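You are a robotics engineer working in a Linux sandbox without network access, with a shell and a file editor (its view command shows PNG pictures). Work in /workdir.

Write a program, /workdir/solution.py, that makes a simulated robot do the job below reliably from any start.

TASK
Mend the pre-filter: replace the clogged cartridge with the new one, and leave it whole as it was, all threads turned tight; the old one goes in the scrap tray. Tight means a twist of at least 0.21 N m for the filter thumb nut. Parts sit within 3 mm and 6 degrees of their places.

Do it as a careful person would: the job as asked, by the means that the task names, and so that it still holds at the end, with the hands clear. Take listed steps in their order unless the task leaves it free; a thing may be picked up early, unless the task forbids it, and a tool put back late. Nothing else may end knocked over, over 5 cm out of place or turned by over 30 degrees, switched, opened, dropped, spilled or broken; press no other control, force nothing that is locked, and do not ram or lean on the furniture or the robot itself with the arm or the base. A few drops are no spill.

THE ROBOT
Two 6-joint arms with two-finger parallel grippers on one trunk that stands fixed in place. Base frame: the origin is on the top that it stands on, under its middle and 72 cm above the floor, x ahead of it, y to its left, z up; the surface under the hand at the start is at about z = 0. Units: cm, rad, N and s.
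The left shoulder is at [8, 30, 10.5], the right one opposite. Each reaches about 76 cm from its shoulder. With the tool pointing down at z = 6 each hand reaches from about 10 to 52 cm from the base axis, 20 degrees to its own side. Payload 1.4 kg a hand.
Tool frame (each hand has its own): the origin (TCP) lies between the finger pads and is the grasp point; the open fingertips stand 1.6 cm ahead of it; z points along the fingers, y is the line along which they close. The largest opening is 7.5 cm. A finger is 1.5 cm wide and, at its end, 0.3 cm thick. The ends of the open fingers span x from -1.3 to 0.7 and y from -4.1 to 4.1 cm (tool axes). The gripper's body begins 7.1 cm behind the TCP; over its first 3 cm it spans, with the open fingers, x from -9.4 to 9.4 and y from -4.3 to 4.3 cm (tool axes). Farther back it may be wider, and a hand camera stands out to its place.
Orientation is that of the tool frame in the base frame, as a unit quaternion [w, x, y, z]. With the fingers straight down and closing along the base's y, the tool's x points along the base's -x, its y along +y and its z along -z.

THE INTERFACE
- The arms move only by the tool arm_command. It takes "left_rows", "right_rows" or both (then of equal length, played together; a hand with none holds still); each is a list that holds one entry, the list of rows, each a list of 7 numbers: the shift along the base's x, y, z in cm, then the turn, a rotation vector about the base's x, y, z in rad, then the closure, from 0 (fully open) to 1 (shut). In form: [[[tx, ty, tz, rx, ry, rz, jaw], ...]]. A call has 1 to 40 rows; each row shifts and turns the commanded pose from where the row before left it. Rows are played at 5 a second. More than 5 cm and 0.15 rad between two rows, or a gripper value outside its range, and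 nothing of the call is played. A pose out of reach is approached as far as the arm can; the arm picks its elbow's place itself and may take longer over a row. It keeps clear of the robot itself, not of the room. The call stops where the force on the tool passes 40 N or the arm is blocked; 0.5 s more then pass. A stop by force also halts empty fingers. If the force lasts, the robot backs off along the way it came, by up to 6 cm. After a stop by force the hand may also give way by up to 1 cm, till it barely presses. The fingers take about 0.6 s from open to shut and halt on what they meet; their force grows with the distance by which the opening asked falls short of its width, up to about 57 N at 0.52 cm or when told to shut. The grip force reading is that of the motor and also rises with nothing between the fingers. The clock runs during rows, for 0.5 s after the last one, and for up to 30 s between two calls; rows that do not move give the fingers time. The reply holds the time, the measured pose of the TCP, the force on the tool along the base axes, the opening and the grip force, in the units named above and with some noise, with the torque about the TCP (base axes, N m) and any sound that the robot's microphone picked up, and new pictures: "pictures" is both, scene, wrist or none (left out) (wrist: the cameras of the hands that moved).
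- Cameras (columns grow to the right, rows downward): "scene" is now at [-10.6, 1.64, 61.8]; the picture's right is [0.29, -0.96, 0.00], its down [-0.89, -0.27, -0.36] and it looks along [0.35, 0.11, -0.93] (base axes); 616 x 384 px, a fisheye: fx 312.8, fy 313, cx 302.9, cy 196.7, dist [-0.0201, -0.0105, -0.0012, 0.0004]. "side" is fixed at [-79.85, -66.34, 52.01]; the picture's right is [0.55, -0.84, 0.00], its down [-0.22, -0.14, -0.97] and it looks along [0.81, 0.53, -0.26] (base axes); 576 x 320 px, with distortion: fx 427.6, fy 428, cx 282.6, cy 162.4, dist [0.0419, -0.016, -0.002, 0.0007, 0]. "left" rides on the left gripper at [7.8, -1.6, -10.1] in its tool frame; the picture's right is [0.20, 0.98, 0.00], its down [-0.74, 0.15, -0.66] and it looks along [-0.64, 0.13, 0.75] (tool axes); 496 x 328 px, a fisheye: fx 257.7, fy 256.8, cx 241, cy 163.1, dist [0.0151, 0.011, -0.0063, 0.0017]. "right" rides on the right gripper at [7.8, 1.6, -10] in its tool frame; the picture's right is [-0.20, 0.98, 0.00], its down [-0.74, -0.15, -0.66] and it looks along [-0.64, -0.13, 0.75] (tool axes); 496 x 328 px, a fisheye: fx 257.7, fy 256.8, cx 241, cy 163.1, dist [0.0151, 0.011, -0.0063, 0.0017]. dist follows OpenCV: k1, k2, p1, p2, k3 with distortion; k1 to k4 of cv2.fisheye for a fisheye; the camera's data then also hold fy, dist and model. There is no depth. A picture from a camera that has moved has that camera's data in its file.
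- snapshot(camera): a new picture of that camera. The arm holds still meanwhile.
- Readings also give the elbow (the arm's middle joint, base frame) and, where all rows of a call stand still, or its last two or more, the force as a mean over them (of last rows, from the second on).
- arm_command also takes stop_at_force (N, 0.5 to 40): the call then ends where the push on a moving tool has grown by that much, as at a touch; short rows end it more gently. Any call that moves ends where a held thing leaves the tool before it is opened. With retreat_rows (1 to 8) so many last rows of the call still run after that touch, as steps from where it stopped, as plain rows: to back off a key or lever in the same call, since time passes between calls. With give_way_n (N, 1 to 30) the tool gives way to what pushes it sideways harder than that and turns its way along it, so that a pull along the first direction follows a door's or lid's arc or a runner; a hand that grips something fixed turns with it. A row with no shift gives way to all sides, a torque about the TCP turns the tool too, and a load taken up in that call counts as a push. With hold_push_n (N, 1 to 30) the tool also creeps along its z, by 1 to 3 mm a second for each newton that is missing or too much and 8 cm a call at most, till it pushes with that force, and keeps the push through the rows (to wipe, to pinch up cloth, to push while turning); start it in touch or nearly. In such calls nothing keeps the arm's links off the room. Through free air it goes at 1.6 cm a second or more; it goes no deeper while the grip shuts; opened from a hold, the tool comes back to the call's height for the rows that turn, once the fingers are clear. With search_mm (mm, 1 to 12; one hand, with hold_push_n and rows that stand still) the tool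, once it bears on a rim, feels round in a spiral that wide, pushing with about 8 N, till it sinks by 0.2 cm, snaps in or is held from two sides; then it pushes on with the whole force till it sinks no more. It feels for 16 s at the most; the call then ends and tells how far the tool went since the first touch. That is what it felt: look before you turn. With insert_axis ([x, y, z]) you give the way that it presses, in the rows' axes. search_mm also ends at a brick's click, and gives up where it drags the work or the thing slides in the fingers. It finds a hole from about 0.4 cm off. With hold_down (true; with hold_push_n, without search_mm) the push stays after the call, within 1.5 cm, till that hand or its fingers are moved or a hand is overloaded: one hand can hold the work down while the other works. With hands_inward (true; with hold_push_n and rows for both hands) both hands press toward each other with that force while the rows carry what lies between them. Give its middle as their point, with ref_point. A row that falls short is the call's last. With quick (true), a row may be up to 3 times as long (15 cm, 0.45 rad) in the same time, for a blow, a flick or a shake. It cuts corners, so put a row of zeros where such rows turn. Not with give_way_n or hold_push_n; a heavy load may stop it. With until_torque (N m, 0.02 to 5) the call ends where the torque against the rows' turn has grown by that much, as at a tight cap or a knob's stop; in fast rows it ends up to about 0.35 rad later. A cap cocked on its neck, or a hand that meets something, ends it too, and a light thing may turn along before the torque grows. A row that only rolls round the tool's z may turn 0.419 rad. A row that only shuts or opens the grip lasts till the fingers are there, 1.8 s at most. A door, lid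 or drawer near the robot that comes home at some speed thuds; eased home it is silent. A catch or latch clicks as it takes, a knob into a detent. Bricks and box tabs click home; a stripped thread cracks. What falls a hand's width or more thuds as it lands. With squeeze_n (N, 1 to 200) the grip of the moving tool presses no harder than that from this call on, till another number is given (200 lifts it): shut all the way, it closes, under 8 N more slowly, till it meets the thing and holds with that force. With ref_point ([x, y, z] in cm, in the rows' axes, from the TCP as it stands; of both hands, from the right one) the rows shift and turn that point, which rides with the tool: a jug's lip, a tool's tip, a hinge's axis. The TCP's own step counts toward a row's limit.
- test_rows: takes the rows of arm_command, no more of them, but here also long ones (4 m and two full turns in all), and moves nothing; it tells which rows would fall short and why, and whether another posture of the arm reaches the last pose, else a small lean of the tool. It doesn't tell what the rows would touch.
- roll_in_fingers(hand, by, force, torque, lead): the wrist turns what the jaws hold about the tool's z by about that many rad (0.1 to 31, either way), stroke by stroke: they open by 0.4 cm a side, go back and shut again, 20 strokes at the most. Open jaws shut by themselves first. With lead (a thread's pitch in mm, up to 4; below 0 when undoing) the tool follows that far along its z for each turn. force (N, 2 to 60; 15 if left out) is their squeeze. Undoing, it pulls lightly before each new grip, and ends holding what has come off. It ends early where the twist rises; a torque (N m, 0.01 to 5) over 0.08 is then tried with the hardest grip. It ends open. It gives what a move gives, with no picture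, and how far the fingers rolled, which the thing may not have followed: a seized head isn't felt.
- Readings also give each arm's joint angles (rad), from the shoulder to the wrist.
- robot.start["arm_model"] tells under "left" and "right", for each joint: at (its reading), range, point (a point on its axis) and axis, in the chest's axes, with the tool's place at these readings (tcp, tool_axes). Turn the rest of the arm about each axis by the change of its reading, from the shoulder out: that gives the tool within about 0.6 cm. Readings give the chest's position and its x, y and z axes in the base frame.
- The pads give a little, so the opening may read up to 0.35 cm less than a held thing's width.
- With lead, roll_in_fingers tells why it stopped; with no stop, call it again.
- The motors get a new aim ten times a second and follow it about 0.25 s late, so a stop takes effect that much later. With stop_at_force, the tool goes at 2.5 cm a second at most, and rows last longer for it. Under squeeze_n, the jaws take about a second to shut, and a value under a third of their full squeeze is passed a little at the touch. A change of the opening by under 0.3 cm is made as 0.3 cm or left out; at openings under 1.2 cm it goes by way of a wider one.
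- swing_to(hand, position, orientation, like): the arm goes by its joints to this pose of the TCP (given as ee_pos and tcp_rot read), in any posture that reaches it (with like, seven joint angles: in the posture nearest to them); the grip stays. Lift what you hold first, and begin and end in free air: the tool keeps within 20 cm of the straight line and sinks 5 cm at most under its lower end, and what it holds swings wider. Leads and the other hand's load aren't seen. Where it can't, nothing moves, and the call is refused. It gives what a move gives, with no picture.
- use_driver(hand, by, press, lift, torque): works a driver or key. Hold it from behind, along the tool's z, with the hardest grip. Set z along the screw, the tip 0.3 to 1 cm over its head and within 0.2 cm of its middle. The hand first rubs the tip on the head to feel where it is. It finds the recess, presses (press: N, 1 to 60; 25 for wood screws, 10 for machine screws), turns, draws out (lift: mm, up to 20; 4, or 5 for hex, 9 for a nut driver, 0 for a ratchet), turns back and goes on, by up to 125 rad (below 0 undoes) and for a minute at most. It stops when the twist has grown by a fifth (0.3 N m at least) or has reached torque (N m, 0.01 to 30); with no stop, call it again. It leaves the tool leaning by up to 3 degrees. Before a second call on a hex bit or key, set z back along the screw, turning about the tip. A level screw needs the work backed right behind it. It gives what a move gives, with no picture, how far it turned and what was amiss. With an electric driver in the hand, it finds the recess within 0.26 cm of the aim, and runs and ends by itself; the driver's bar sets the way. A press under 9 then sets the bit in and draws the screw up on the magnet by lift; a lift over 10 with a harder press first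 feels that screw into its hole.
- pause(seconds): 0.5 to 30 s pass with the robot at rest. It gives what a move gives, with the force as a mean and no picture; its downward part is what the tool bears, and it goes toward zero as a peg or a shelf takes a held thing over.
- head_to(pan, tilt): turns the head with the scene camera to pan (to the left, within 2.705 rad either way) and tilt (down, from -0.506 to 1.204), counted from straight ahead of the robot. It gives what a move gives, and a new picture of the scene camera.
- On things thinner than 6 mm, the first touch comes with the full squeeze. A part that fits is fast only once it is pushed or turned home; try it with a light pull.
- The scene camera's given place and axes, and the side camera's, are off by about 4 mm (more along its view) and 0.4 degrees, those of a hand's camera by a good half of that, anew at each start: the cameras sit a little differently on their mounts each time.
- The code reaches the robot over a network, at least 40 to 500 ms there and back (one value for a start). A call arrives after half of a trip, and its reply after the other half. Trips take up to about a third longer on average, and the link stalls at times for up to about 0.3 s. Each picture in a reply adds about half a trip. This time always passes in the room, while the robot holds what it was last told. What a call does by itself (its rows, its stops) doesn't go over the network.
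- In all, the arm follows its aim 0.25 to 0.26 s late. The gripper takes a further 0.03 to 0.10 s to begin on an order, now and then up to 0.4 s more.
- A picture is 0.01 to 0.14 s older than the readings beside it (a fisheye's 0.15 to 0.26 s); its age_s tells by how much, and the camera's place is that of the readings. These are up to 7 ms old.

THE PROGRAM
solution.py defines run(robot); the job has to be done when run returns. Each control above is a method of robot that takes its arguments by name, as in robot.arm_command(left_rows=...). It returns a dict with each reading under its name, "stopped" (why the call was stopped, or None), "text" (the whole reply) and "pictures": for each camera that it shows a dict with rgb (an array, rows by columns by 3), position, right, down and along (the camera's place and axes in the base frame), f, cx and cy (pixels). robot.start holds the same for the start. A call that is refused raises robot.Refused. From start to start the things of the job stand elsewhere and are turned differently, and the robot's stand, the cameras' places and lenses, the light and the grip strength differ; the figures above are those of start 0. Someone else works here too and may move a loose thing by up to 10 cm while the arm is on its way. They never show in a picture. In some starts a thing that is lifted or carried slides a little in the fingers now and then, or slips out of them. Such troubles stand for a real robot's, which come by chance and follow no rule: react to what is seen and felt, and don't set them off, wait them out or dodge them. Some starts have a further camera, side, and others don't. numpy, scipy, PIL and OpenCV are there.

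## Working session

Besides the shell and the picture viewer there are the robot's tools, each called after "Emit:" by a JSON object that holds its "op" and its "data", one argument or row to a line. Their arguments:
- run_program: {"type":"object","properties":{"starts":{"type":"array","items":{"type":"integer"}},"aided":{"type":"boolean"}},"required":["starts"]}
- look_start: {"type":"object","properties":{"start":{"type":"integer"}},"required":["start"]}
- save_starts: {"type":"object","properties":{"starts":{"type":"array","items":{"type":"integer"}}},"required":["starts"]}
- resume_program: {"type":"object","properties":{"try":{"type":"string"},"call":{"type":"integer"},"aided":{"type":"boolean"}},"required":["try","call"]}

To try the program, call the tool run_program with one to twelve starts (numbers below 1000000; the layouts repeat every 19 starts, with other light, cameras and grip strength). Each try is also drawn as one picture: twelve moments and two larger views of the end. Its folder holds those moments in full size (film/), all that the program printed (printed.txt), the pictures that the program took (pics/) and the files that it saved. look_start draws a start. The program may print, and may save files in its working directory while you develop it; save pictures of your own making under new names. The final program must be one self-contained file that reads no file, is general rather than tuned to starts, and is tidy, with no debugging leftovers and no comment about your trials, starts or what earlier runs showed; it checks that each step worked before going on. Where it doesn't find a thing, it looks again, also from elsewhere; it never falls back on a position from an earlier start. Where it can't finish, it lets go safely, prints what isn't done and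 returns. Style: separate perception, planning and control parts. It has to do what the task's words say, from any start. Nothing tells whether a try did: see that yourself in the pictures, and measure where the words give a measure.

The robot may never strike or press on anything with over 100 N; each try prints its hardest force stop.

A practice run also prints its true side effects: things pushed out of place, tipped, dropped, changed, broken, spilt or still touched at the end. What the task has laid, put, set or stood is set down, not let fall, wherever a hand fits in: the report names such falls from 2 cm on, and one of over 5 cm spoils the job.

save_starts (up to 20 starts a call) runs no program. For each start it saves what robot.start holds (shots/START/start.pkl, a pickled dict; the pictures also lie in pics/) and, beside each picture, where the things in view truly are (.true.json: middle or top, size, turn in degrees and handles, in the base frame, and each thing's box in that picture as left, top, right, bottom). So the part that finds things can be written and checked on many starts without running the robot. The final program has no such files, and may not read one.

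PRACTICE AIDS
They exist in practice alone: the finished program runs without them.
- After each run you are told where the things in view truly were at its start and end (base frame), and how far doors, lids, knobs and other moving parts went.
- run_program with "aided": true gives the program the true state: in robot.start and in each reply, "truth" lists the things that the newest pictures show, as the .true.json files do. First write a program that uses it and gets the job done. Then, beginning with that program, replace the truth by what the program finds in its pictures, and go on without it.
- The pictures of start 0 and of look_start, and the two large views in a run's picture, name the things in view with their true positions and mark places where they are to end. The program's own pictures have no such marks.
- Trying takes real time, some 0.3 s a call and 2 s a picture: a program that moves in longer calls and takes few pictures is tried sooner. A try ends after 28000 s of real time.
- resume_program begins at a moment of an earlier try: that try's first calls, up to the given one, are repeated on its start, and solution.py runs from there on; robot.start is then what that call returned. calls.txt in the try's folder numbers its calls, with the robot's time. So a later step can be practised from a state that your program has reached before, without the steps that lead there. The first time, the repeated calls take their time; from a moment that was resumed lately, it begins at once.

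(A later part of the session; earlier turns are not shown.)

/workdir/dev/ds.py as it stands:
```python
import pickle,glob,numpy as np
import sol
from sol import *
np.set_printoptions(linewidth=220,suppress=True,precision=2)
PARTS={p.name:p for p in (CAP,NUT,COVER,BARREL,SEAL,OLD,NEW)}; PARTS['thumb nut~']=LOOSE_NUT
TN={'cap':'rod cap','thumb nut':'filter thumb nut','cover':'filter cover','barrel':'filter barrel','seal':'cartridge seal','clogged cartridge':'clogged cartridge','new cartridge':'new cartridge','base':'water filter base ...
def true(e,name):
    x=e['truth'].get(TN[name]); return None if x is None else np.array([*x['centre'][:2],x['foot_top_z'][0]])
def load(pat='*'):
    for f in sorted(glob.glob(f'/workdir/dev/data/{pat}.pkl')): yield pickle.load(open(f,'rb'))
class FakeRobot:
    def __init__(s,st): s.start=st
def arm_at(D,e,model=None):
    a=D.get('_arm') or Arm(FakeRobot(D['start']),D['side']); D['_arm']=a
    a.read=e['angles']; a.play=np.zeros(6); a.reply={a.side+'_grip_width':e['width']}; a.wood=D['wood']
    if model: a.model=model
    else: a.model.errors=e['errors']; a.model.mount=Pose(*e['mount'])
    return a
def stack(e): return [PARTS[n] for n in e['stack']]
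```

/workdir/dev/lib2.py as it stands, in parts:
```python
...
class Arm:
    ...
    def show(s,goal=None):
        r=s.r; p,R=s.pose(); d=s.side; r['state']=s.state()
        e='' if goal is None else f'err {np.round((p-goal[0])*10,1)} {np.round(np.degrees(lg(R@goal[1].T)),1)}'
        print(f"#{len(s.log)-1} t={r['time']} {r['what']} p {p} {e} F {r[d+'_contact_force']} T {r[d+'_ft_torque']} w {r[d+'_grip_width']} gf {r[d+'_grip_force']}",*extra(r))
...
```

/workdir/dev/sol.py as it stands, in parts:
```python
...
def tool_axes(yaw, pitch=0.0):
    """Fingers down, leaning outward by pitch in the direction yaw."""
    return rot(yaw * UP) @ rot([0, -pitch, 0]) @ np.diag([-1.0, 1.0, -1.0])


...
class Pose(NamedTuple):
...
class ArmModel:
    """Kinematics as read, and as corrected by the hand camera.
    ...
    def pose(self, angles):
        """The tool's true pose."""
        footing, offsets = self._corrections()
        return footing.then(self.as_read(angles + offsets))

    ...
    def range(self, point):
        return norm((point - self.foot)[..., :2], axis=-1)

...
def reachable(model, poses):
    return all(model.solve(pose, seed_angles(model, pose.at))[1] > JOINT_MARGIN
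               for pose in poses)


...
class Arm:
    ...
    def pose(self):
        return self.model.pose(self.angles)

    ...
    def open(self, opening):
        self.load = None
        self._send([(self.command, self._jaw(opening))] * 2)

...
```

```bash
cd /workdir/runs; for s in 20 23 25 26 28 29 30 34 35; do echo "--- $s"; grep '^!!' 015_start$s/printed.txt | cut -c1-90 | head -7; done; for s in 20 23 26 28 34 35; do echo -n "$s pecks: "; awk '/^== .* mount/{if(n)printf "%d ",n; n=0; printf "%s:",substr($5,1,3)} /peck level/{n++} END{print n}' 015_start$s/printed.txt; done
```

```text
--- 20
!! #279 t=523.8 TROUBLE the arm cannot get there
!! #438 t=819.9 TROUBLE the filter was not found
!! #494 t=937.4 TROUBLE the filter was not found
!! #523 t=982.8 TROUBLE the part slipped out of the fingers
!! #543 t=1009.2 TROUBLE the cover was not found
--- 23
!! #270 t=465.1 TROUBLE the new cartridge does not reach its seat
!! #504 t=880.1 TROUBLE the fingers missed the thumb nut
!! #522 t=900.6 TROUBLE the fingers missed the thumb nut
--- 25
!! #277 t=382.1 TROUBLE the scrap tray was not found
!! #333 t=412.2 TROUBLE the clogged cartridge was not found
!! #389 t=437.3 TROUBLE the clogged cartridge was not found
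!! #445 t=462.2 TROUBLE the clogged cartridge was not found
--- 26
--- 28
!! #116 t=246.0 TROUBLE the fingers missed the thumb nut
!! #134 t=272.3 TROUBLE the arm was stopped: stopped in row 8 (left hand): the held thing 
--- 29
!! #110 t=231.3 TROUBLE the arm was stopped: stopped in row 8 (left hand): the held thing 
!! #124 t=251.4 TROUBLE the arm was stopped: stopped in row 9 (left hand): the held thing 
!! #138 t=272.4 TROUBLE the arm was stopped: stopped in row 10 (left hand): the held thing
!! #152 t=293.5 TROUBLE the arm was stopped: stopped in row 9 (left hand): the held thing 
--- 30
!! #212 t=378.7 TROUBLE the arm cannot carry the clogged cartridge to its place
!! #217 t=384.9 TROUBLE the arm cannot carry the clogged cartridge to its place
!! #222 t=390.3 TROUBLE the arm cannot carry the clogged cartridge to its place
!! #227 t=396.2 TROUBLE the arm cannot carry the clogged cartridge to its place
--- 34
!! #294 t=635.1 TROUBLE the new cartridge does not reach its seat
!! #315 t=672.4 TROUBLE the arm cannot get there
!! #325 t=681.4 TROUBLE the arm cannot get there
!! #335 t=690.4 TROUBLE the arm cannot get there
!! #339 t=695.9 TROUBLE the arm cannot get there
!! #345 t=704.8 TROUBLE the arm cannot get there
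!! #347 t=707.3 TROUBLE the arm cannot get there
--- 35
!! #115 t=240.8 TROUBLE the arm was stopped: stopped in row 1 (left hand): the held thing 
!! #132 t=265.2 TROUBLE the arm was stopped: stopped in row 8 (left hand): the held thing 
20 pecks: new:14 new:3 sea:6 bar:4 cov:cov:cov:cov:0
23 pecks: new:3 new:2 sea:3 bar:5 cov:12 thu:3 cap:2
26 pecks: new:3 sea:3 bar:3 cov:6 thu:4 cap:8
28 pecks: new:2 sea:2 bar:4 cov:4 thu:2 cap:4
34 pecks: new:3 new:new:new:0
35 pecks: new:2 sea:2 bar:2 cov:2 thu:2 cap:2
```

```bash
cd /workdir/runs; show(){ awk -v a=$2 -v b=$3 '{if(match($0,/#[0-9]+/)){n=substr($0,RSTART+1,RLENGTH-1)+0} if(n>=a&&n<=b)print}' 015_start$1/printed.txt | sed 's/; the commanded pose.*//; s/^ *//' | cut -c1-${4:-170}; }; echo 28; show 28 95 150; echo 35; show 35 104 135;  echo 23; show 23 255 270; show 23 485 536
```

```text
28
#112 t=235.9 feel [15.49 13.38 13.55] 0.90 0.90 -> True moved [-0.79 -0.93  4.78] F [-3.7, -0.7, -3.9] w 2.88
stroke t=246.0 [16.46 14.17 13.38] w 2.25 T -0.12
!! #116 t=246.0 TROUBLE the fingers missed the thumb nut
== #117 t=246.0 recover 
#118 t=248.7 recover  -> None ['clo', 'sea', 'bar', 'cov', 'thu'] {'new': array([20.03, 38.59,  0.5 ]), 'cap': array([32.25, 30.95, -0.16])}
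== #119 t=248.7 unscrew 
#121 fit r2.5 d [-0.08  0.03  0.02] s0.66 n153
#121 t=255.3 locate_filter  -> None [15.46 13.4   0.  ] true [15.4 13.5  0. ]
#128 t=263.0 settle [15.46 13.4  13.55] 0.12 -> None err [ 1.1   0.02 -1.3 ]
#130 t=263.0 reach_nut  -> (-1.05 -2.80 0.70) 
#133 t=271.4 arm_command stopped in row 8 (left hand): the held thing left the tool
!! #134 t=272.3 TROUBLE the arm was stopped: stopped in row 8 (left hand): the held thing left the tool
== #135 t=272.3 recover 
#136 t=274.7 recover  -> None ['clo', 'sea', 'bar', 'cov', 'thu'] {'new': array([20.03, 38.59,  0.5 ]), 'cap': array([32.25, 30.95, -0.16])}
== #137 t=274.7 unscrew 
#139 fit r2.5 d [-0.03 -0.02  0.  ] s0.69 n154
#139 t=280.0 locate_filter  -> None [15.44 13.39  0.  ] true [15.4 13.5  0. ]
#146 t=287.7 settle [15.44 13.39 13.55] 0.12 -> None err [-0.47  0.21 -1.57]
#148 t=287.7 reach_nut  -> (-1.05 -2.80 0.70) 
stroke t=295.8 [15.55 13.44 13.45] w 2.94 T 0.0
35
#113 t=238.8 feel [18.2   2.44 13.55] 0.90 0.90 -> False moved [ 0.87 -0.74 10.67] F [-1.1, 2.4, -2.9] w 3.01
#114 t=239.9 arm_command stopped in row 1 (left hand): the held thing left the tool
!! #115 t=240.8 TROUBLE the arm was stopped: stopped in row 1 (left hand): the held thing left the tool
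== #116 t=240.8 recover 
#117 t=243.1 recover  -> None ['clo', 'sea', 'bar', 'cov', 'thu'] {'new': array([20.35, 25.04,  0.5 ]), 'cap': array([32.29, 23.51, -0.14])}
== #118 t=243.1 unscrew 
#120 fit r2.5 d [-0.12  0.05  0.05] s0.65 n158
#120 t=249.4 locate_filter  -> None [18.17  2.45  0.  ] true [17.3  2.4  0. ]
#126 t=256.1 settle [18.17  2.45 13.55] 0.12 -> None err [ 0.06 -0.56  0.32]
#128 t=256.1 reach_nut  -> (-1.16 -2.91 0.59) 
#131 t=264.3 arm_command stopped in row 8 (left hand): the held thing left the tool
!! #132 t=265.2 TROUBLE the arm was stopped: stopped in row 8 (left hand): the held thing left the tool
== #133 t=265.2 recover 
#134 t=267.6 recover  -> None ['clo', 'sea', 'bar', 'cov', 'thu'] {'new': array([20.35, 25.04,  0.5 ]), 'cap': array([32.29, 23.51, -0.14])}
== #135 t=267.6 unscrew 
23
#255 t=443.2 feel [24.36 31.59 16.5 ] -9.02 1.20 -> True moved [-0.17 -0.17 -3.91] F [1.8, 0.8, 7.6] w 3.3
#257 t=446.0 feel [24.47 31.94 16.51] -9.03 1.20 -> True moved [-1.42 -0.85 -4.15] F [1.6, -0.4, 8.5] w 3.3
#259 t=449.1 feel [24.15 31.75 16.5 ] -9.01 1.20 -> True moved [ 0.98 -0.72 -3.79] F [1.4, 1.6, 8.1] w 3.3
#261 t=452.1 feel [24.51 31.68 16.52] -9.03 1.20 -> True moved [-1.55 -0.96 -4.12] F [0.3, 1.6, 8.5] w 3.3
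#263 t=455.0 feel [24.29 31.98 16.5 ] -9.02 1.20 -> True moved [-0.22 -2.2  -3.93] F [0.8, -0.8, 7.8] w 3.3
#265 t=457.9 feel [24.25 31.61 16.51] -9.03 1.20 -> True moved [ 0.85 -0.28 -4.12] F [0.8, 1.9, 8.1] w 3.3
#268 t=462.1 feel [24.53 31.85 16.5 ] -9.02 1.20 -> True moved [ -1.94  -1.22 -16.89] F [1.2, -0.8, 5.9] w 3.3
#270 t=465.1 feel [24.16 31.86 15.21] -7.73 1.20 -> True moved [ 1.24 -1.24 -7.07] F [1.3, -0.4, 4.0] w 3.3
!! #270 t=465.1 TROUBLE the new cartridge does not reach its seat
#503 t=879.2 arm_command stopped in row 6 (left hand): the torque grew by the amount asked
stroke t=880.1 [25.74 32.49 12.87] w 1.38 T 0.05
!! #504 t=880.1 TROUBLE the fingers missed the thumb nut
== #505 t=880.1 recover 
#506 t=882.4 recover  -> None ['new', 'sea', 'bar', 'cov', 'thu'] {'cap': array([25.48, 48.74,  0.07]), 'clo': array([ 8.87, 49.27,  0.46])}
== #507 t=882.4 screw_down 
#509 fit r2.5 d [ 0.01 -0.05 -0.07] s0.63 n158
#509 t=886.4 locate_filter  -> None [24.18 31.69  0.  ] true [24.  31.2  0. ]
#516 t=893.4 settle [24.18 31.69 12.95] 0.12 -> None err [ 0.63  1.55 -0.69]
#518 t=893.4 reach_nut  -> (0.09 -1.66 1.84) 
#521 t=899.8 arm_command stopped in row 3 (left hand): the torque grew by the amount asked
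stroke t=900.6 [24.9  33.34 12.82] w 1.26 T 0.06
!! #522 t=900.6 TROUBLE the fingers missed the thumb nut
== #523 t=900.6 recover 
#524 t=903.0 recover  -> None ['new', 'sea', 'bar', 'cov', 'thu'] {'cap': array([25.48, 48.74,  0.07]), 'clo': array([ 8.87, 49.27,  0.46])}
== #525 t=903.0 screw_down 
#527 fit r2.5 d [ 0.    0.03 -0.03] s0.64 n156
#527 t=908.3 locate_filter  -> None [24.16 31.71  0.  ] true [24.  31.2  0. ]
#532 t=913.7 settle [24.16 31.71 12.95] 0.12 -> None err [-0.54  0.79 -0.05]
#534 t=913.7 reach_nut  -> (0.09 -1.66 1.84) 
```

```bash
cd /workdir/runs; cat > ../dev/show.sh <<'EOF'
#!/bin/bash
# show.sh run start from to [width]
awk -v a=$3 -v b=$4 '{if(match($0,/#[0-9]+/)){n=substr($0,RSTART+1,RLENGTH-1)+0} if(n>=a&&n<=b)print}' /workdir/runs/$1_start$2/printed.txt | sed 's/; the commanded pose.*//; s/^ *//; s/ -> None//' | cut -c1-${5:-170}
EOF
chmod +x ../dev/show.sh; S=../dev/show.sh; echo 29;  $S 015 29 66 110 | tail -9; echo 23; $S 015 23 236 254;  $S 015 23 271 312 | grep -v 'fit r'; echo 34; $S 015 34 250 295 | grep -v 'fit r'
```

```text
29
#105 t=221.0 feel [15.8  18.16 13.55] 0.90 0.90 -> True moved [0.95 1.99 5.95] F [-1.7, 1.0, -3.4] w 2.75
#109 t=230.4 arm_command stopped in row 8 (left hand): the held thing left the tool
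!! #110 t=231.3 TROUBLE the arm was stopped: stopped in row 8 (left hand): the held thing left the tool
23
#236 t=408.6 settle [12.44  6.1   5.7 ] 0.12 err [-2.28 -0.35 -0.05]
#237 t=410.6 shut 30.00 w 3.36
#238 t=412.8 pick new cartridge ([24.23 31.75  3.  ] 10.90) [ 1.13 -0.01  4.69] w 3.33
#241 fit r2.5 d [ 0.21  0.06 -0.17] s0.80 n94
#241 t=419.4 locate_filter  [24.31 31.8   0.  ] true [24.  31.3  0. ]
#244 t=422.9 feel [24.46 31.82 18.72] -0.10 1.00 -> False moved [ 0.45 -1.16 -0.76] F [1.7, -0.7, 1.7] w 3.33
#245 peck level 1.5 off [3.16 4.44] drift [1.01 0.72] F [0.3, 1.1, 9.8] w 3.3
held fit d [ 3.14 -0.04 -0.14] s0.72 n110
#247 t=428.2 measure_grasp 0.03 [ 0.86 -0.01  4.91] w 3.3 vs truth(rel) [-0.35 -0.14  2.35] mm tilt 5
#248 peck level 0.1 off [-0.57 -0.86] drift [-0.94 -0.14] F [1.6, 1.7, 6.9] w 3.3
#249 peck level -6.1 off [ 0.3  -1.39] drift [ 0.1  -1.32] F [2.1, 2.1, 1.7] w 3.3
#251 t=437.1 feel [24.35 31.79 17.47] -9.99 1.20 -> True moved [ -0.97  -1.24 -13.56] F [1.0, 0.8, 8.6] w 3.3
#253 t=440.3 feel [24.2  31.92 16.51] -9.03 1.20 -> True moved [ 0.69 -0.39 -4.12] F [1.4, -0.7, 7.4] w 3.3
== #271 t=465.1 recover 
#273 t=468.3 snapshot  taken
#279 t=480.1 feel [11.61 62.55  6.58] -3.60 0.40 -> True moved [ -0.95  -0.96 -12.02] F [0.4, 1.3, 4.8] w 3.27
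#282 t=483.5 release  [] [11.52 62.44  0.4 ]
#282 t=483.5 recover  [] {'cap': array([25.48, 48.74,  0.07]), 'thu': array([26.6 , 14.22,  0.07]), 'cov': array([23.48,  4.37,  0.11]), 'bar': array([20.85, 58.41,  0.14
== #283 t=483.5 mount new cartridge
#285 t=487.7 locate_part new cartridge [11.42 62.01  0.36] vs truth(rel) [-5.87  0.03  3.58] mm tilt 0
grip new cartridge pitch 0.20 turn 0.00 from [11.42 62.01  0.36] to [24.31 31.8   3.  ]
#293 t=495.3 settle [11.42 62.01  5.16] 0.12 err [ 0.06 -1.25 -0.02]
#294 t=497.3 shut 30.00 w 3.3
#295 t=499.5 pick new cartridge ([24.31 31.8   3.  ] 10.90) [0.83 0.   4.7 ] w 3.3
#298 t=506.8 locate_filter  [24.39 31.85  0.  ] true [24.  31.3  0. ]
#301 t=510.3 feel [24.27 31.84 18.67] -0.10 1.00 -> False moved [ 0.97 -1.66  0.08] F [1.7, -1.0, 1.9] w 3.3
#302 peck level 1.3 off [0.27 2.32] drift [-1.23 -1.1 ] F [0.3, 0.6, 10.1] w 3.3
held fit d [ 4.92  0.52 -0.68] s0.73 n116
#304 t=515.6 measure_grasp 0.03 [0.39 0.05 4.98] w 3.3 vs truth(rel) [ 0.6  -0.1  -1.03] mm tilt 0
#305 peck level -5.7 off [ 0.93 -0.62] drift [-0.35 -1.69] F [1.0, 1.3, 1.2] w 3.3
34
#253 t=551.6 settle [20.07 25.55  5.45] 0.12 err [-0.71 -1.09  1.07]
#254 t=554.2 shut 30.00 w 3.4
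#255 t=557.0 pick new cartridge ([16.9  -8.15  3.  ] 10.90) [2.45 0.01 4.25] w 3.4
#258 t=564.9 locate_filter  [16.93 -8.18  0.  ] true [17.  -8.5  0. ]
#261 t=570.0 feel [16.87 -8.29 18.8 ] -0.10 1.00 -> False moved [-1.72 -0.41  4.76] F [0.7, 0.5, 1.5] w 3.4
#262 peck level -5.1 off [0.03 2.96] drift [ 0.08 -0.36] F [2.8, 1.8, 2.2] w 3.4
held fit d [ 0.77 -0.3  -0.17] s0.35 n119
#264 t=576.4 measure_grasp 0.03 [ 2.13 -0.03  3.87] w 3.4 vs truth(rel) [-0.73  1.63  5.09] mm tilt 0
#265 peck level -1.5 off [0.49 0.08] drift [ 0.15 -0.22] F [0.8, 0.7, 1.6] w 3.4
#266 peck level -3.5 off [ 0.43 -0.41] drift [ 1.58 -0.4 ] F [1.3, 1.7, 1.7] w 3.4
#267 t=585.1 feel [16.8  -8.47 17.16] -10.25 1.20 -> True moved [ 0.76  1.64 -7.25] F [1.6, 1.2, 2.3] w 3.4
#269 t=588.7 feel [16.65 -8.33 16.84] -9.93 1.20 -> True moved [ 0.78  0.08 -6.35] F [1.8, 1.4, 1.7] w 3.4
#271 t=592.6 feel [16.82 -8.67 16.6 ] -9.69 1.20 -> True moved [ 0.06  2.82 -5.  ] F [1.3, 2.3, 1.4] w 3.4
#273 t=596.3 feel [16.92 -8.31 16.5 ] -9.60 1.20 -> True moved [-0.64  0.15 -7.77] F [1.9, 0.7, 0.8] w 3.4
#282 t=613.9 feel [16.6  -8.5  16.13] -9.22 1.20 -> True moved [  1.65   5.01 -82.42] F [-1.1, -1.6, 9.6] w 3.38
#284 t=617.5 feel [16.97 -8.58  8.28] -1.38 1.20 -> True moved [-0.68  3.94 -1.92] F [-0.6, 2.0, 1.1] w 3.38
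#286 t=620.9 feel [16.75 -8.28  8.49] -1.59 1.20 -> True moved [ 0.93  1.88 -4.68] F [1.6, 0.5, 1.9] w 3.38
#288 t=624.2 feel [16.71 -8.65  8.42] -1.51 1.20 -> True moved [ 0.85  4.44 -1.96] F [-0.2, 1.0, 3.0] w 3.38
#291 t=629.5 feel [16.99 -8.4   8.63] -1.72 1.20 -> True moved [-0.47  3.53 -7.38] F [-1.5, -1.5, 9.4] w 3.38
#294 t=635.1 feel [16.62 -8.39  8.29] -1.38 1.20 -> True moved [ 2.49  4.19 -3.96] F [0.2, 0.0, 8.2] w 3.38
!! #294 t=635.1 TROUBLE the new cartridge does not reach its seat
== #295 t=635.1 recover 
```

```bash
cd /workdir/dev; ./show.sh 015 20 268 282 200 | tail -12; ./show.sh 015 20 383 392;  ./show.sh 015 25 200 224 210 | tail -9; cat > r1.py <<'EOF'
import pickle,numpy as np
from ds import *
L=pickle.load(open('../runs/015_start35/log.pkl','rb'))
for r in L[111:118]: print(r['call'][0],r.get('left_grip_width'),r.get('left_grip_force'),r.get('left_ee_pos'))
del L
L=pickle.load(open('../runs/015_start20/log.pkl','rb'))
for r in L[519:525]: print(r['call'][0],r.get('right_grip_width'),r.get('right_grip_force'),r.get('right_ee_pos'),r.get('time'))
print(np.round(L[522]['call'][1]['right_rows'][0][:8],2).tolist())
M=ArmModel(L[0],'left'); print(M.limits.T)
for p in (0,.2,.35,.55,.75,.85,.95):
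    print(p,[max([r for r in range(20,75) if reachable(M,[Pose(M.foot+np.array([r,0,z]),tool_axes(0,p))])],default=0) for z in (5.6,8.6,14,20)])
EOF
python r1.py
```

```text
#270 peck level 0.2 off [ 0.38 -1.71] drift [ 1.14 -1.22] F [1.9, 0.4, 2.8] w 3.5
#271 peck level -1.2 off [-0.75  1.26] drift [ 0.9  -0.94] F [1.2, 0.6, 1.7] w 3.5
#272 peck level -0.7 off [0.73 0.9 ] drift [ 0.74 -0.79] F [2.5, 0.6, 2.2] w 3.5
#273 peck level -0.5 off [ 0.68 -0.26] drift [ 0.12 -0.11] F [1.6, 0.6, 2.6] w 3.5
#274 peck level -0.0 off [ 1.95 -1.28] drift [ 0.67 -0.36] F [2.3, 0.3, 3.4] w 3.5
#275 peck level -0.1 off [-1.47 -0.75] drift [ 0.39 -0.59] F [1.5, -0.3, 0.9] w 3.5
#276 peck level 0.2 off [2.65 1.14] drift [ 0.8  -0.26] F [1.5, 0.1, 2.7] w 3.5
#277 peck level 0.0 off [ 3.15 -0.41] drift [ 0.25 -0.25] F [2.0, 1.0, 1.7] w 3.5
#278 t=522.9 arm_command  right hand out of reach, approached as far as the arm can: row 4 (row 4: joint 4 at its end (1 is at the shoulder); short by 0.6 cm and 0.017 rad)
!! #279 t=523.8 TROUBLE the arm cannot get there
== #280 t=523.8 recover 
#281 t=524.6 snapshot  taken
#383 t=697.1 feel [ 19.92 -17.73  20.18] -9.70 1.00 -> False moved [ -0.     0.56 -96.49] F [1.6, 1.0, 1.0] w 5.35
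#384 peck level 0.6 off [0.51 2.94] drift [ 0.45 -0.43] F [0.1, -0.9, 13.2] w 5.35
#386 peck level 0.4 off [0.5  0.36] drift [0.99 0.11] F [-0.3, -1.7, 11.2] w 5.35
#387 peck level 0.3 off [-0.06 -0.54] drift [ 1.2  -0.43] F [-0.2, -0.4, 11.9] w 5.35
#388 peck level -6.5 off [-2.39  0.37] drift [ 0.68 -0.02] F [1.3, -0.5, 2.6] w 5.35
#389 t=711.9 feel [ 19.71 -17.83   9.19] -0.35 1.20 -> True moved [ 0.5   0.58 -0.36] F [0.3, -0.5, 7.8] w 5.35
#389 t=711.9 slide_down  rest -1.8 off [-1.83 -1.11]
#392 t=715.7 release  ['new', 'sea', 'bar'] [ 20.11 -39.19   0.75]
grip clogged cartridge pitch 0.45 turn 0.45 from [ 9.96 14.16  3.  ] to [ 23.96 -19.91   0.4 ]
#207 t=356.1 settle [ 9.96 14.16  8.2 ] 0.12 err [ 0.53 -0.31 -0.16]
#208 t=358.1 shut 30.00 w 3.38
#209 t=362.2 pick clogged cartridge ([ 23.96 -19.91   0.4 ] 3.00) [2.3  0.   4.64] w 3.38
#212 fit r2.5 d [-0.19 -0.07  0.28] s0.80 n52
#212 t=368.0 locate_scrap_tray  [ 23.43 -19.04   0.28] vs truth(rel) [ 0.69 -2.    2.77] mm tilt 0
#220 t=378.8 feel [ 22.95 -17.68   7.18] -3.60 0.40 -> True moved [ -5.5   -2.55 -15.38] F [1.9, -1.9, 8.2] w 3.38
#223 t=382.1 release  [] [ 22.39 -17.91   0.46]
#224 t=382.1 test_rows  left hand would fall short: row 5 (row 5: joint 4 at its end (1 is at the shoulder); short by 0.4 cm and 0.0 rad; another posture of the arm reaches t
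arm_command 2.95 10.0 [17.59, 2.23, 13.61]
arm_command 2.95 10.1 [17.18, 2.53, 13.8]
arm_command 3.01 0.0 [17.36, 2.56, 14.83]
arm_command 1.25 0.0 [17.44, 2.51, 14.97]
swing_to 0.0 39.6 [17.37, 2.49, 14.98]
arm_command 0.0 39.8 [17.34, 2.47, 14.99]
arm_command 4.55 0.0 [17.36, 2.47, 14.99]
arm_command 5.66 27.4 [2.26, -53.94, 2.85] 976.7
arm_command 5.66 27.1 [2.32, -53.89, 5.82] 979.0
test_rows None None None None
arm_command 1.85 0.1 [3.09, -53.65, 16.91] 982.0
swing_to 0.0 42.4 [3.08, -53.65, 16.91] 982.8
arm_command 0.0 42.2 [3.13, -53.66, 16.91] 983.8
[[0.54, 0.93, 2.47, 0.03, -0.0, 0.01, 1.0], [0.4, -0.01, 2.34, -0.01, 0.0, 0.01, 1.0], [-0.01, 0.06, 2.34, -0.01, 0.0, -0.0, 1.0], [-0.04, -0.1, 2.32, -0.01, 0.01, 0.0, 1.0], [-0.08, -0.51, 0.84, 0.01, 0.0, 0.0, 1.0], [-0.02, -0.26, 0.55, -0.01, 0.0, 0.0, 1.0], [-0.02, -0.14, 0.22, -0.01, 0.0, 0.0, 1.0], [2.56, 0.22, -0.16, -0.03, -0.02, 0.14, 1.0]]
[[-2.58 -1.54  0.03 -1.54  0.03 -2.06]
 [ 3.02  2.06  3.05  1.54  3.11  2.06]]
0 [44, 41, 34, 0]
0.2 [50, 48, 44, 34]
0.35 [54, 52, 49, 43]
0.55 [59, 58, 55, 51]
0.75 [64, 63, 60, 57]
0.85 [66, 65, 63, 60]
0.95 [69, 68, 66, 63]
```

```bash
cd /workdir; ls; wc -l src/*.py; cat src/10_base.py src/20_shapes.py src/25_parts.py
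```

```text
dev
pics
runs
shots
solution.py
src
start0
tmp
  124 src/10_base.py
  303 src/20_shapes.py
   79 src/25_parts.py
  127 src/30_map.py
   54 src/35_see.py
  151 src/40_model.py
  175 src/50_plan.py
  235 src/60_arm.py
  566 src/70_job.py
 1814 total
"""Replace the clogged cartridge of a water pre-filter with one arm.

The filter is a stack on a threaded rod: cartridge, seal, barrel, cover, thumb
nut and cap.  The head camera maps the table, the hand camera calibrates the
arm on the filter, and every part is then measured where it stands and again in
the fingers.  Lengths are in cm, angles in rad, forces in N.
"""

from dataclasses import dataclass, replace
from functools import partial
from typing import NamedTuple

import cv2
import numpy as np
from scipy import ndimage
from scipy.spatial.transform import Rotation

# =============================================================================
# Geometry
# =============================================================================

UP = np.array([0.0, 0.0, 1.0])
FLAT = np.array([1.0, 1.0, 0.0])
norm = np.linalg.norm


class Trouble(Exception):
    """A step could not be done."""


def rot(vector):
    return cv2.Rodrigues(np.asarray(vector, float))[0]


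def rotvec(matrix):
    return Rotation.from_matrix(matrix).as_rotvec()


def wrap(angle):
    return (angle + np.pi) % (2 * np.pi) - np.pi


def unit(vectors):
    return vectors / (norm(vectors, axis=-1, keepdims=True) + 1e-12)


def heading(angle):
    """Level unit vector(s) at that angle from the x axis."""
    return np.stack([np.cos(angle), np.sin(angle), np.zeros_like(angle)], -1)


def ring(radius):
    return radius * heading(np.arange(24) * np.pi / 12)


def grid(radius, step):
    """Level offsets that fill a disc."""
    ticks = np.arange(-int(radius / step), int(radius / step) + 1) * step
    points = np.stack(np.meshgrid(ticks, ticks, [0.0]), -1).reshape(-1, 3)
    return points[norm(points, axis=1) <= radius + 1e-9]


def tool_axes(yaw, pitch=0.0):
    """Fingers down, leaning outward by pitch in the direction yaw."""
    return rot(yaw * UP) @ rot([0, -pitch, 0]) @ np.diag([-1.0, 1.0, -1.0])


def tool_yaw(axes):
    return np.arctan2(-axes[0, 1], axes[1, 1])


class Pose(NamedTuple):
    at: np.ndarray
    axes: np.ndarray = np.eye(3)

    def outer(self, points):
        """From this frame into the one that it is given in."""
        return np.asarray(points) @ self.axes.T + self.at

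    def inner(self, points):
        return (np.asarray(points) - self.at) @ self.axes

    def then(self, other):
        return Pose(self.outer(other.at), self.axes @ other.axes)

    def inverse(self):
        return Pose(-self.at @ self.axes, self.axes.T)

    def moved(self, shift):
        return Pose(self.at + shift, self.axes)

    def nudged(self, step):
        """Shifted by step[:3] and turned by step[3:], in its own axes."""
        return self.then(Pose(step[:3], rot(step[3:])))

    def toward(self, other, share):
        turn = rotvec(other.axes @ self.axes.T)
        return Pose(self.at + share * (other.at - self.at),
                    rot(share * turn) @ self.axes)

    @property
    def yaw(self):
        return np.arctan2(self.axes[1, 0], self.axes[0, 0])

    @property
    def tilt(self):
        return np.arccos(np.clip(self.axes[2, 2], -1, 1))


def upright(point, yaw):
    return Pose(point, rot(yaw * UP))


def tool_reading(reply, side):
    w, x, y, z = reply[side + "_tcp_rot"]
    return Pose(np.array(reply[side + "_ee_pos"], float),
                Rotation.from_quat([x, y, z, w]).as_matrix())


def camera_reading(data):
    axes = np.array([data["right"], data["down"], data["along"]], float).T
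    return Pose(np.array(data["position"], float),
                Rotation.from_matrix(axes).as_matrix())


# =============================================================================
# Perception: outlines of the things
# =============================================================================

# Colours are scaled so that the table's wood is (1, 1, 1).  A cue is the mix
# of red, green and blue that is higher inside an outline than outside it.
BLUE = (-1.0, 0.0, 0.5)
GREY = (-1.0, 0.0, 1.0)
GLASS = (-2.5, 0.5, 1.5)
DARK = (-0.8, -0.2, 0.0)
BRASS = (0.0, 0.0, -0.7)
ANY = (0.0, 0.0, 0.0)

# One finger's corners as (tool x, outward from its pad, tool z).
FINGER_TIP = [(-2.6, 0, -1.2), (-0.675, 0, 1.5), (0.57, 0, 1.54),
              (0.74, 0.2, 1.39), (0.68, 0.71, -1.2)]
FINGER_ROOT = [(0.7, 2.5, -4.9), (0.7, 2.7, -7.1), (0.7, 0, -7.1)]
FINGER_BACK = [(-6.5, 0, -6.7)]
HAND_UNDERSIDE = [(x, y, -7.1) for x in (-9.4, -4.7, 0, 4.7, 9.4) for y in (-4.3, 0, 4.3)]
HAND_BODY = [(-6, -7, -5), (-6, 7, -5), (4, 7, -8), (4, -7, -8)]


def edge_rows(points, along, outward, cue):
    """Outline points, each with its tangent, its outer side and its cue."""
    columns = np.broadcast_arrays(points, along, outward, np.array(cue))
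    return np.stack(columns, 1)


def spacing(eye):
    return 0.012 * norm(eye)


def line_edges(start, end, outward, cue, step):
    start, end = np.array(start, float), np.array(end, float)
    count = max(2, round(norm(end - start) / step))
    shares = (np.arange(count)[:, None] + 0.5) / count
    return edge_rows(start + shares * (end - start), unit(end - start),
                     np.array(outward, float), cue)


def ring_edges(radius, height, cue, step):
    count = max(16, round(2 * np.pi * radius / step))
    out = heading(np.arange(count) * 2 * np.pi / count)
    return edge_rows(radius * out + height * UP, np.cross(UP, out), out, cue)


@dataclass(frozen=True)
class Drum:
    """A cylinder round the z axis."""
    radius: float
    bottom: float
    top: float
    cue: tuple = None          # None: it only hides other edges
    lid: bool = False          # its top differs in colour from its side
    solid: bool = True

    def raised(self, height):
        return replace(self, bottom=self.bottom + height, top=self.top + height)

    def edges(self, eye):
        if self.cue is None:
            return np.zeros((0, 4, 3))
        step = spacing(eye - self.top * UP)
        upper = ring_edges(self.radius, self.top, self.cue, step)
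        lower = ring_edges(self.radius, self.bottom, self.cue, step)
        near = upper[:, 2] @ eye > self.radius
        rows = [upper[~near], lower[near]]
        if self.lid:
            rows.append(ring_edges(self.radius, self.top, ANY, step)[near])
        reach = norm(eye[:2])
        if reach > self.radius and self.top - self.bottom > 1.0:
            middle = np.arctan2(eye[1], eye[0])
            half = np.arccos(self.radius / reach)
            for out in heading(np.array([middle - half, middle + half])):
                rows.append(line_edges(self.radius * out + self.bottom * UP,
                                       self.radius * out + self.top * UP,
                                       out, self.cue, 2.5 * step))
        return np.concatenate(rows)

    def hides(self, eye, points, margin=0.12):
        ray = points - eye
        a = (ray[:, :2] ** 2).sum(1) + 1e-12
        b = ray[:, :2] @ eye[:2]
        gap = b * b - a * (eye[:2] @ eye[:2] - (self.radius + margin) ** 2)
        root = np.sqrt(np.maximum(gap, 0))
        fall = np.minimum(ray[:, 2], -1e-9)
        enter = np.maximum((-b - root) / a, (self.top - eye[2]) / fall)
        leave = np.minimum((-b + root) / a, (self.bottom - eye[2]) / fall)
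        return self.solid & (gap > 0) & (enter < np.minimum(leave, 0.995))


@dataclass(frozen=True)
class Rim:
    """The top of a clear tube's wall, which is all of the tube that shows."""
    radius: float
    bore: float
    top: float

    def edges(self, eye):
        step = spacing(eye - self.top * UP)
        inner = ring_edges(self.bore, self.top, GLASS, step)
        inner[:, 2] *= -1
        return np.concatenate([ring_edges(self.radius, self.top, GLASS, step), inner])

    def hides(self, eye, points):
        return np.zeros(len(points), bool)


@dataclass(frozen=True)
class Plate:
    """A level rectangle."""
    length: float
    width: float
    top: float
    cue: tuple

    def raised(self, height):
        return replace(self, top=self.top + height)

    def edges(self, eye):
        signs = np.array([(1, 1, 1), (-1, 1, 1), (-1, -1, 1), (1, -1, 1)])
        corners = signs * (self.length / 2, self.width / 2, self.top)
        return np.concatenate([
            line_edges(a, b, unit((a + b) * FLAT), self.cue, 1.5 * spacing(eye))
            for a, b in zip(corners, np.roll(corners, -1, 0))])

    def hides(self, eye, points):
        return np.zeros(len(points), bool)


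@dataclass(frozen=True)
class Fingers:
    """The two fingertips, in the tool's axes, seen from the point `origin`."""
    opening: float
    origin: np.ndarray

    def corners(self, outline, side):
        return (np.array(outline) + (0, self.opening / 2, 0)) * (1, side, 1) - self.origin

    def edges(self, eye):
        rows = []
        for side in (-1, 1):
            corners = self.corners(FINGER_TIP, side)
            for a, b in zip(corners, corners[1:]):
                outward = side * unit(np.cross(b - a, a - eye))
                rows.append(line_edges(a, b, outward, DARK, 0.2))
        return np.concatenate(rows)

    def hides(self, eye, points):
        return np.zeros(len(points), bool)


def outline(shape, pose, eye, blockers=()):
    """The edges of a shape that show from `eye`, in the shape's own frame.

    A shape is a tuple of pieces; blockers are (shape, pose) pairs before it.
    """
    found = []
    for piece in shape:
        rows = piece.edges(pose.inner(eye))
        others = [(tuple(p for p in shape if p is not piece), pose), *blockers]
        for pieces, place in others:
            for other in pieces:
                points = place.inner(pose.outer(rows[:, 0]))
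                rows = rows[~other.hides(place.inner(eye), points)]
        found.append(rows)
    return np.concatenate(found)


# =============================================================================
# Perception: fitting outlines to pictures
# =============================================================================

EDGE_STRENGTH = 0.045          # colour change per pixel that is half an edge
EDGE_NOISE = 0.7               # px


class Fit(NamedTuple):
    pose: Pose
    information: np.ndarray    # of a nudge of the pose, from the edges alone
    support: float             # share of the visible outline that was found
    count: int                 # outline points in view


class Picture:
    """A fisheye picture with the pose of its camera."""

    def __init__(self, data, pose, wood=1.0):
        self.rgb = (data["rgb"] / wood).astype(np.float32)
        self.pose = pose
        self.focal = np.array([data["f"], data.get("fy", data["f"])])
        self.centre = np.array([data["cx"], data["cy"]])
        self.lens = np.r_[np.array(data["dist"], float)[3::-1], 1.0]
        self.clear = np.zeros(self.rgb.shape[:2], np.uint8)
        self.clear[3:-3, 3:-3] = 1

    def project(self, points):
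        local = self.pose.inner(points)
        angle = np.arctan2(norm(local[..., :2], axis=-1), local[..., 2])
        bent = angle * np.polyval(self.lens, angle ** 2)
        return unit(local[..., :2]) * bent[..., None] * self.focal + self.centre

    def read(self, image, pixels):
        """The nearest pixels of an image of this picture's size."""
        rows, columns = self.clear.shape
        index = np.clip(np.round(pixels), 0, (columns - 1, rows - 1)).astype(int)
        return image[index[..., 1], index[..., 0]]

    def shows(self, pixels):
        return self.read(self.clear, pixels) > 0

    def colour(self, points):
        """Median colour at those of the points that are in view, or None."""
        pixels = self.project(points)
        pixels = pixels[self.shows(pixels)]
        return np.median(self.read(self.rgb, pixels), 0) if len(pixels) else None

    def hide(self, corners, margin=2):
        """Leave out the polygon with these corners in space."""
        shares = np.linspace(0, 1, 4, endpoint=False)[None, :, None]
        sides = np.roll(corners, -1, 0) - corners
        border = (corners[:, None] + shares * sides[:, None]).reshape(-1, 3)
        polygon = [np.round(self.project(border)).astype(np.int32)]
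        cv2.fillPoly(self.clear, polygon, 0)
        cv2.polylines(self.clear, polygon, True, 0, 2 * margin + 1)

    def trace(self, rows, pose):
        """Pixels and outward normals of outline points."""
        points = pose.outer(rows[:, 0])
        pixels = self.project(points)
        along, outward = (self.project(points + 0.01 * rows[:, k] @ pose.axes.T) - pixels
                          for k in (1, 2))
        normals = unit(along[:, ::-1] * (1, -1))
        return pixels, normals * np.sign((normals * outward).sum(1))[:, None]

    @staticmethod
    def response(slopes, cues):
        """Edge strength from the colour's outward slopes."""
        return np.where(cues.any(-1), -(slopes * cues).sum(-1),
                        0.5 * norm(slopes * (1.0, 0.8, 0.8), axis=-1))

    def find_edges(self, pixels, normals, cues, reach):
        """Distance along each normal to the best edge, and its weight."""
        steps = np.arange(-reach - 2, reach + 2.01, 0.5)
        line = pixels[:, None] + steps[:, None] * normals[:, None]
        across = (normals[:, ::-1] * (1, -1))[:, None]
        profile = np.mean([cv2.remap(self.rgb, (line + k * across).astype(np.float32), None,
                                     cv2.INTER_CUBIC, borderMode=cv2.BORDER_REPLICATE)
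                           for k in (-1, 0, 1)], 0)
        slopes = 2 * ndimage.gaussian_filter1d(profile, 1.5, axis=1, order=1)
        strength = self.response(slopes, cues[:, None])
        before, here, after = strength[:, 3:-5], strength[:, 4:-4], strength[:, 5:-3]
        steps = steps[4:-4]
        peaks = (here >= before) & (here > after) & (here > 0)
        merit = peaks * np.sqrt(np.abs(here)) * np.exp(-0.7 * (steps / reach) ** 2)
        best = np.arange(len(pixels)), merit.argmax(1)
        a, b, c = before[best], here[best], after[best]
        offset = steps[best[1]] + 0.25 * (a - c) / np.minimum(a - 2 * b + c, -1e-9) * peaks[best]
        return offset, peaks[best] * b ** 4 / (b ** 4 + EDGE_STRENGTH ** 4)

    def fit(self, shape, guess, spread, blockers=(), reach=5.0):
        """Refine a pose; `spread` is how far each part of a nudge may go."""
        prior = np.diag(1 / np.maximum(spread, 1e-4) ** 2)
        step = np.zeros(6)
        for reach in np.maximum(reach * np.array([1, 0.7, 0.5, 0.3, 0.2]).round(1), 2).round():
            pose = guess.nudged(step)
            rows = outline(shape, pose, self.pose.at, blockers)
            rows = rows[self.shows(self.project(pose.outer(rows[:, 0])))]
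            if len(rows) < 8:
                return Fit(guess, np.zeros((6, 6)), 0.0, len(rows))
            pixels, normals = self.trace(rows, pose)
            offset, weight = self.find_edges(pixels, normals, rows[:, 3], reach)
            slope = np.stack([
                ((self.project(pose.nudged(1e-3 * e).outer(rows[:, 0])) - pixels) * normals).sum(1)
                for e in np.eye(6)], 1) / 1e-3
            change = np.zeros(6)
            for scale in (reach, reach / 2, reach / 3, reach / 3):
                miss = offset - slope @ change
                trust = weight / (1 + (miss / scale) ** 2) ** 2 / EDGE_NOISE ** 2
                information = slope.T @ (trust[:, None] * slope)
                change = np.linalg.solve(information + prior,
                                         slope.T @ (trust * offset) - prior @ step)
            step = step + change
        support = np.mean(weight * np.exp(-(offset - slope @ change) ** 2 / 2))
        return Fit(guess.nudged(step), information, support, len(rows))

    def scan(self, shape, guess, shifts, blockers=()):
        """How well the outline matches the picture at each shift of a pose."""
        rows = outline(shape, guess, self.pose.at, blockers)
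        rows = rows[::1 + len(rows) // 70]
        if not len(rows):
            return np.zeros(len(shifts))
        normals = self.trace(rows, guess)[1]
        pixels = self.project(guess.outer(rows[:, 0]) + shifts[:, None])
        smooth = cv2.GaussianBlur(self.rgb, (0, 0), 1.3)
        slopes = sum(self.read(cv2.Sobel(smooth, -1, 1 - k, k, scale=1 / 8), pixels)
                     * normals[:, k, None] for k in (0, 1))
        strength = np.maximum(self.response(slopes, rows[:, 3]), 0)
        shown = self.shows(pixels)
        merit = shown * strength / (strength + EDGE_STRENGTH)
        return merit.sum(1) / np.maximum(shown.sum(1), 0.6 * len(rows))


# =============================================================================
# The things of the job
# =============================================================================

ROD_TOP = 13.1
FINGER_REACH = 1.6             # the fingertips stand this far beyond the TCP


@dataclass(frozen=True)
class Part:
    """A part of the stack; its frame stands in the middle of its underside."""
    name: str
    drum: Drum
    height: float
    seat: float                # height of its underside in the whole filter
    gate: float                # height at which it can catch on the way down
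    grip: float                # height of the TCP above its underside
    width: float               # as the fingers read it
    opening: float
    pitch: float               # least lean of the tool that holds it
    tint: tuple                # range of blue over red on its top
    clarity: float = 0.55      # least share of its outline that shows
    squeeze: float = 30.0
    rim: Rim = None

    @property
    def shape(self):
        return (self.rim or self.drum,)

    @property
    def top_ring(self):
        """Points on its top face."""
        radius = (self.rim.radius + self.rim.bore) / 2 if self.rim else 0.65 * self.drum.radius
        return ring(radius) + self.height * UP


CARTRIDGE = Drum(1.79, 0.0, 6.0, ANY, lid=True)
CAP = Part("cap", Drum(0.865, 0.0, 1.34, BLUE), 1.7, 12.4, ROD_TOP,
           2.05, 1.7, 4.0, 0.0, (2.0, 99))
NUT = Part("thumb nut", Drum(1.42, 0.1, 1.0, BRASS), 1.2, 11.1, ROD_TOP,
           2.0, 2.85, 4.6, 0.0, (0, 0.9))
COVER = Part("cover", Drum(2.85, 0.62, 1.51, BLUE), 1.5, 9.6, 12.46,
             2.55, 5.6, 7.5, 0.0, (1.9, 99))
BARREL = Part("barrel", Drum(2.8, 0.0, 7.2, solid=False), 7.2, 3.0, 3.5,
              6.2, 5.4, 7.5, 0.25, (0.8, 2.4), 0.45, rim=Rim(2.8, 2.5, 7.2))
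SEAL = Part("seal", Drum(1.9, 0.0, 1.05, DARK), 1.1, 9.0, ROD_TOP,
            2.05, 3.6, 6.0, 0.0, (1.1, 3.2), squeeze=16.0)
OLD = Part("clogged cartridge", CARTRIDGE, 6.0, 3.0, ROD_TOP,
           5.2, 3.35, 6.0, 0.25, (0, 1.25), 0.4)
NEW = Part("new cartridge", CARTRIDGE, 6.0, 3.0, ROD_TOP,
           4.8, 3.35, 6.0, 0.2, (1.25, 3.2), 0.45)

LOOSE_NUT = replace(NUT, seat=11.7)    # where its thread begins
THREAD_PITCH = 0.1
FULL_THREAD = 2 * np.pi * (LOOSE_NUT.seat - NUT.seat) / THREAD_PITCH
COVER_MIDDLE = 10.5
ROD = Drum(0.3, 3.0, ROD_TOP - 0.1, ANY)
BLOCK = Plate(9.63, 7.3, 2.87, GREY)
SCRAP_TRAY = Plate(11.9, 11.9, 2.45, GREY)
SCRAP_FLOOR = 0.4
FILTER_BULK = (Drum(6.5, 0.0, 3.0), Drum(3.0, 0.0, CAP.seat + CAP.height))
BLUE_TRAY_WIDTH = 10.0
BLUE_FLOOR = 0.5


def filter_shape(stack):
    """The filter's base with these parts on its rod."""
    pieces = [BLOCK]
    for part in stack:
        drum = part.drum.raised(part.seat)
        if part is BARREL:
            pieces.append(replace(drum, solid=COVER in stack))
        elif COVER not in stack or part.seat >= COVER.seat:
            pieces.append(drum)
    if not stack:
        pieces.append(ROD)
    return tuple(pieces)
```

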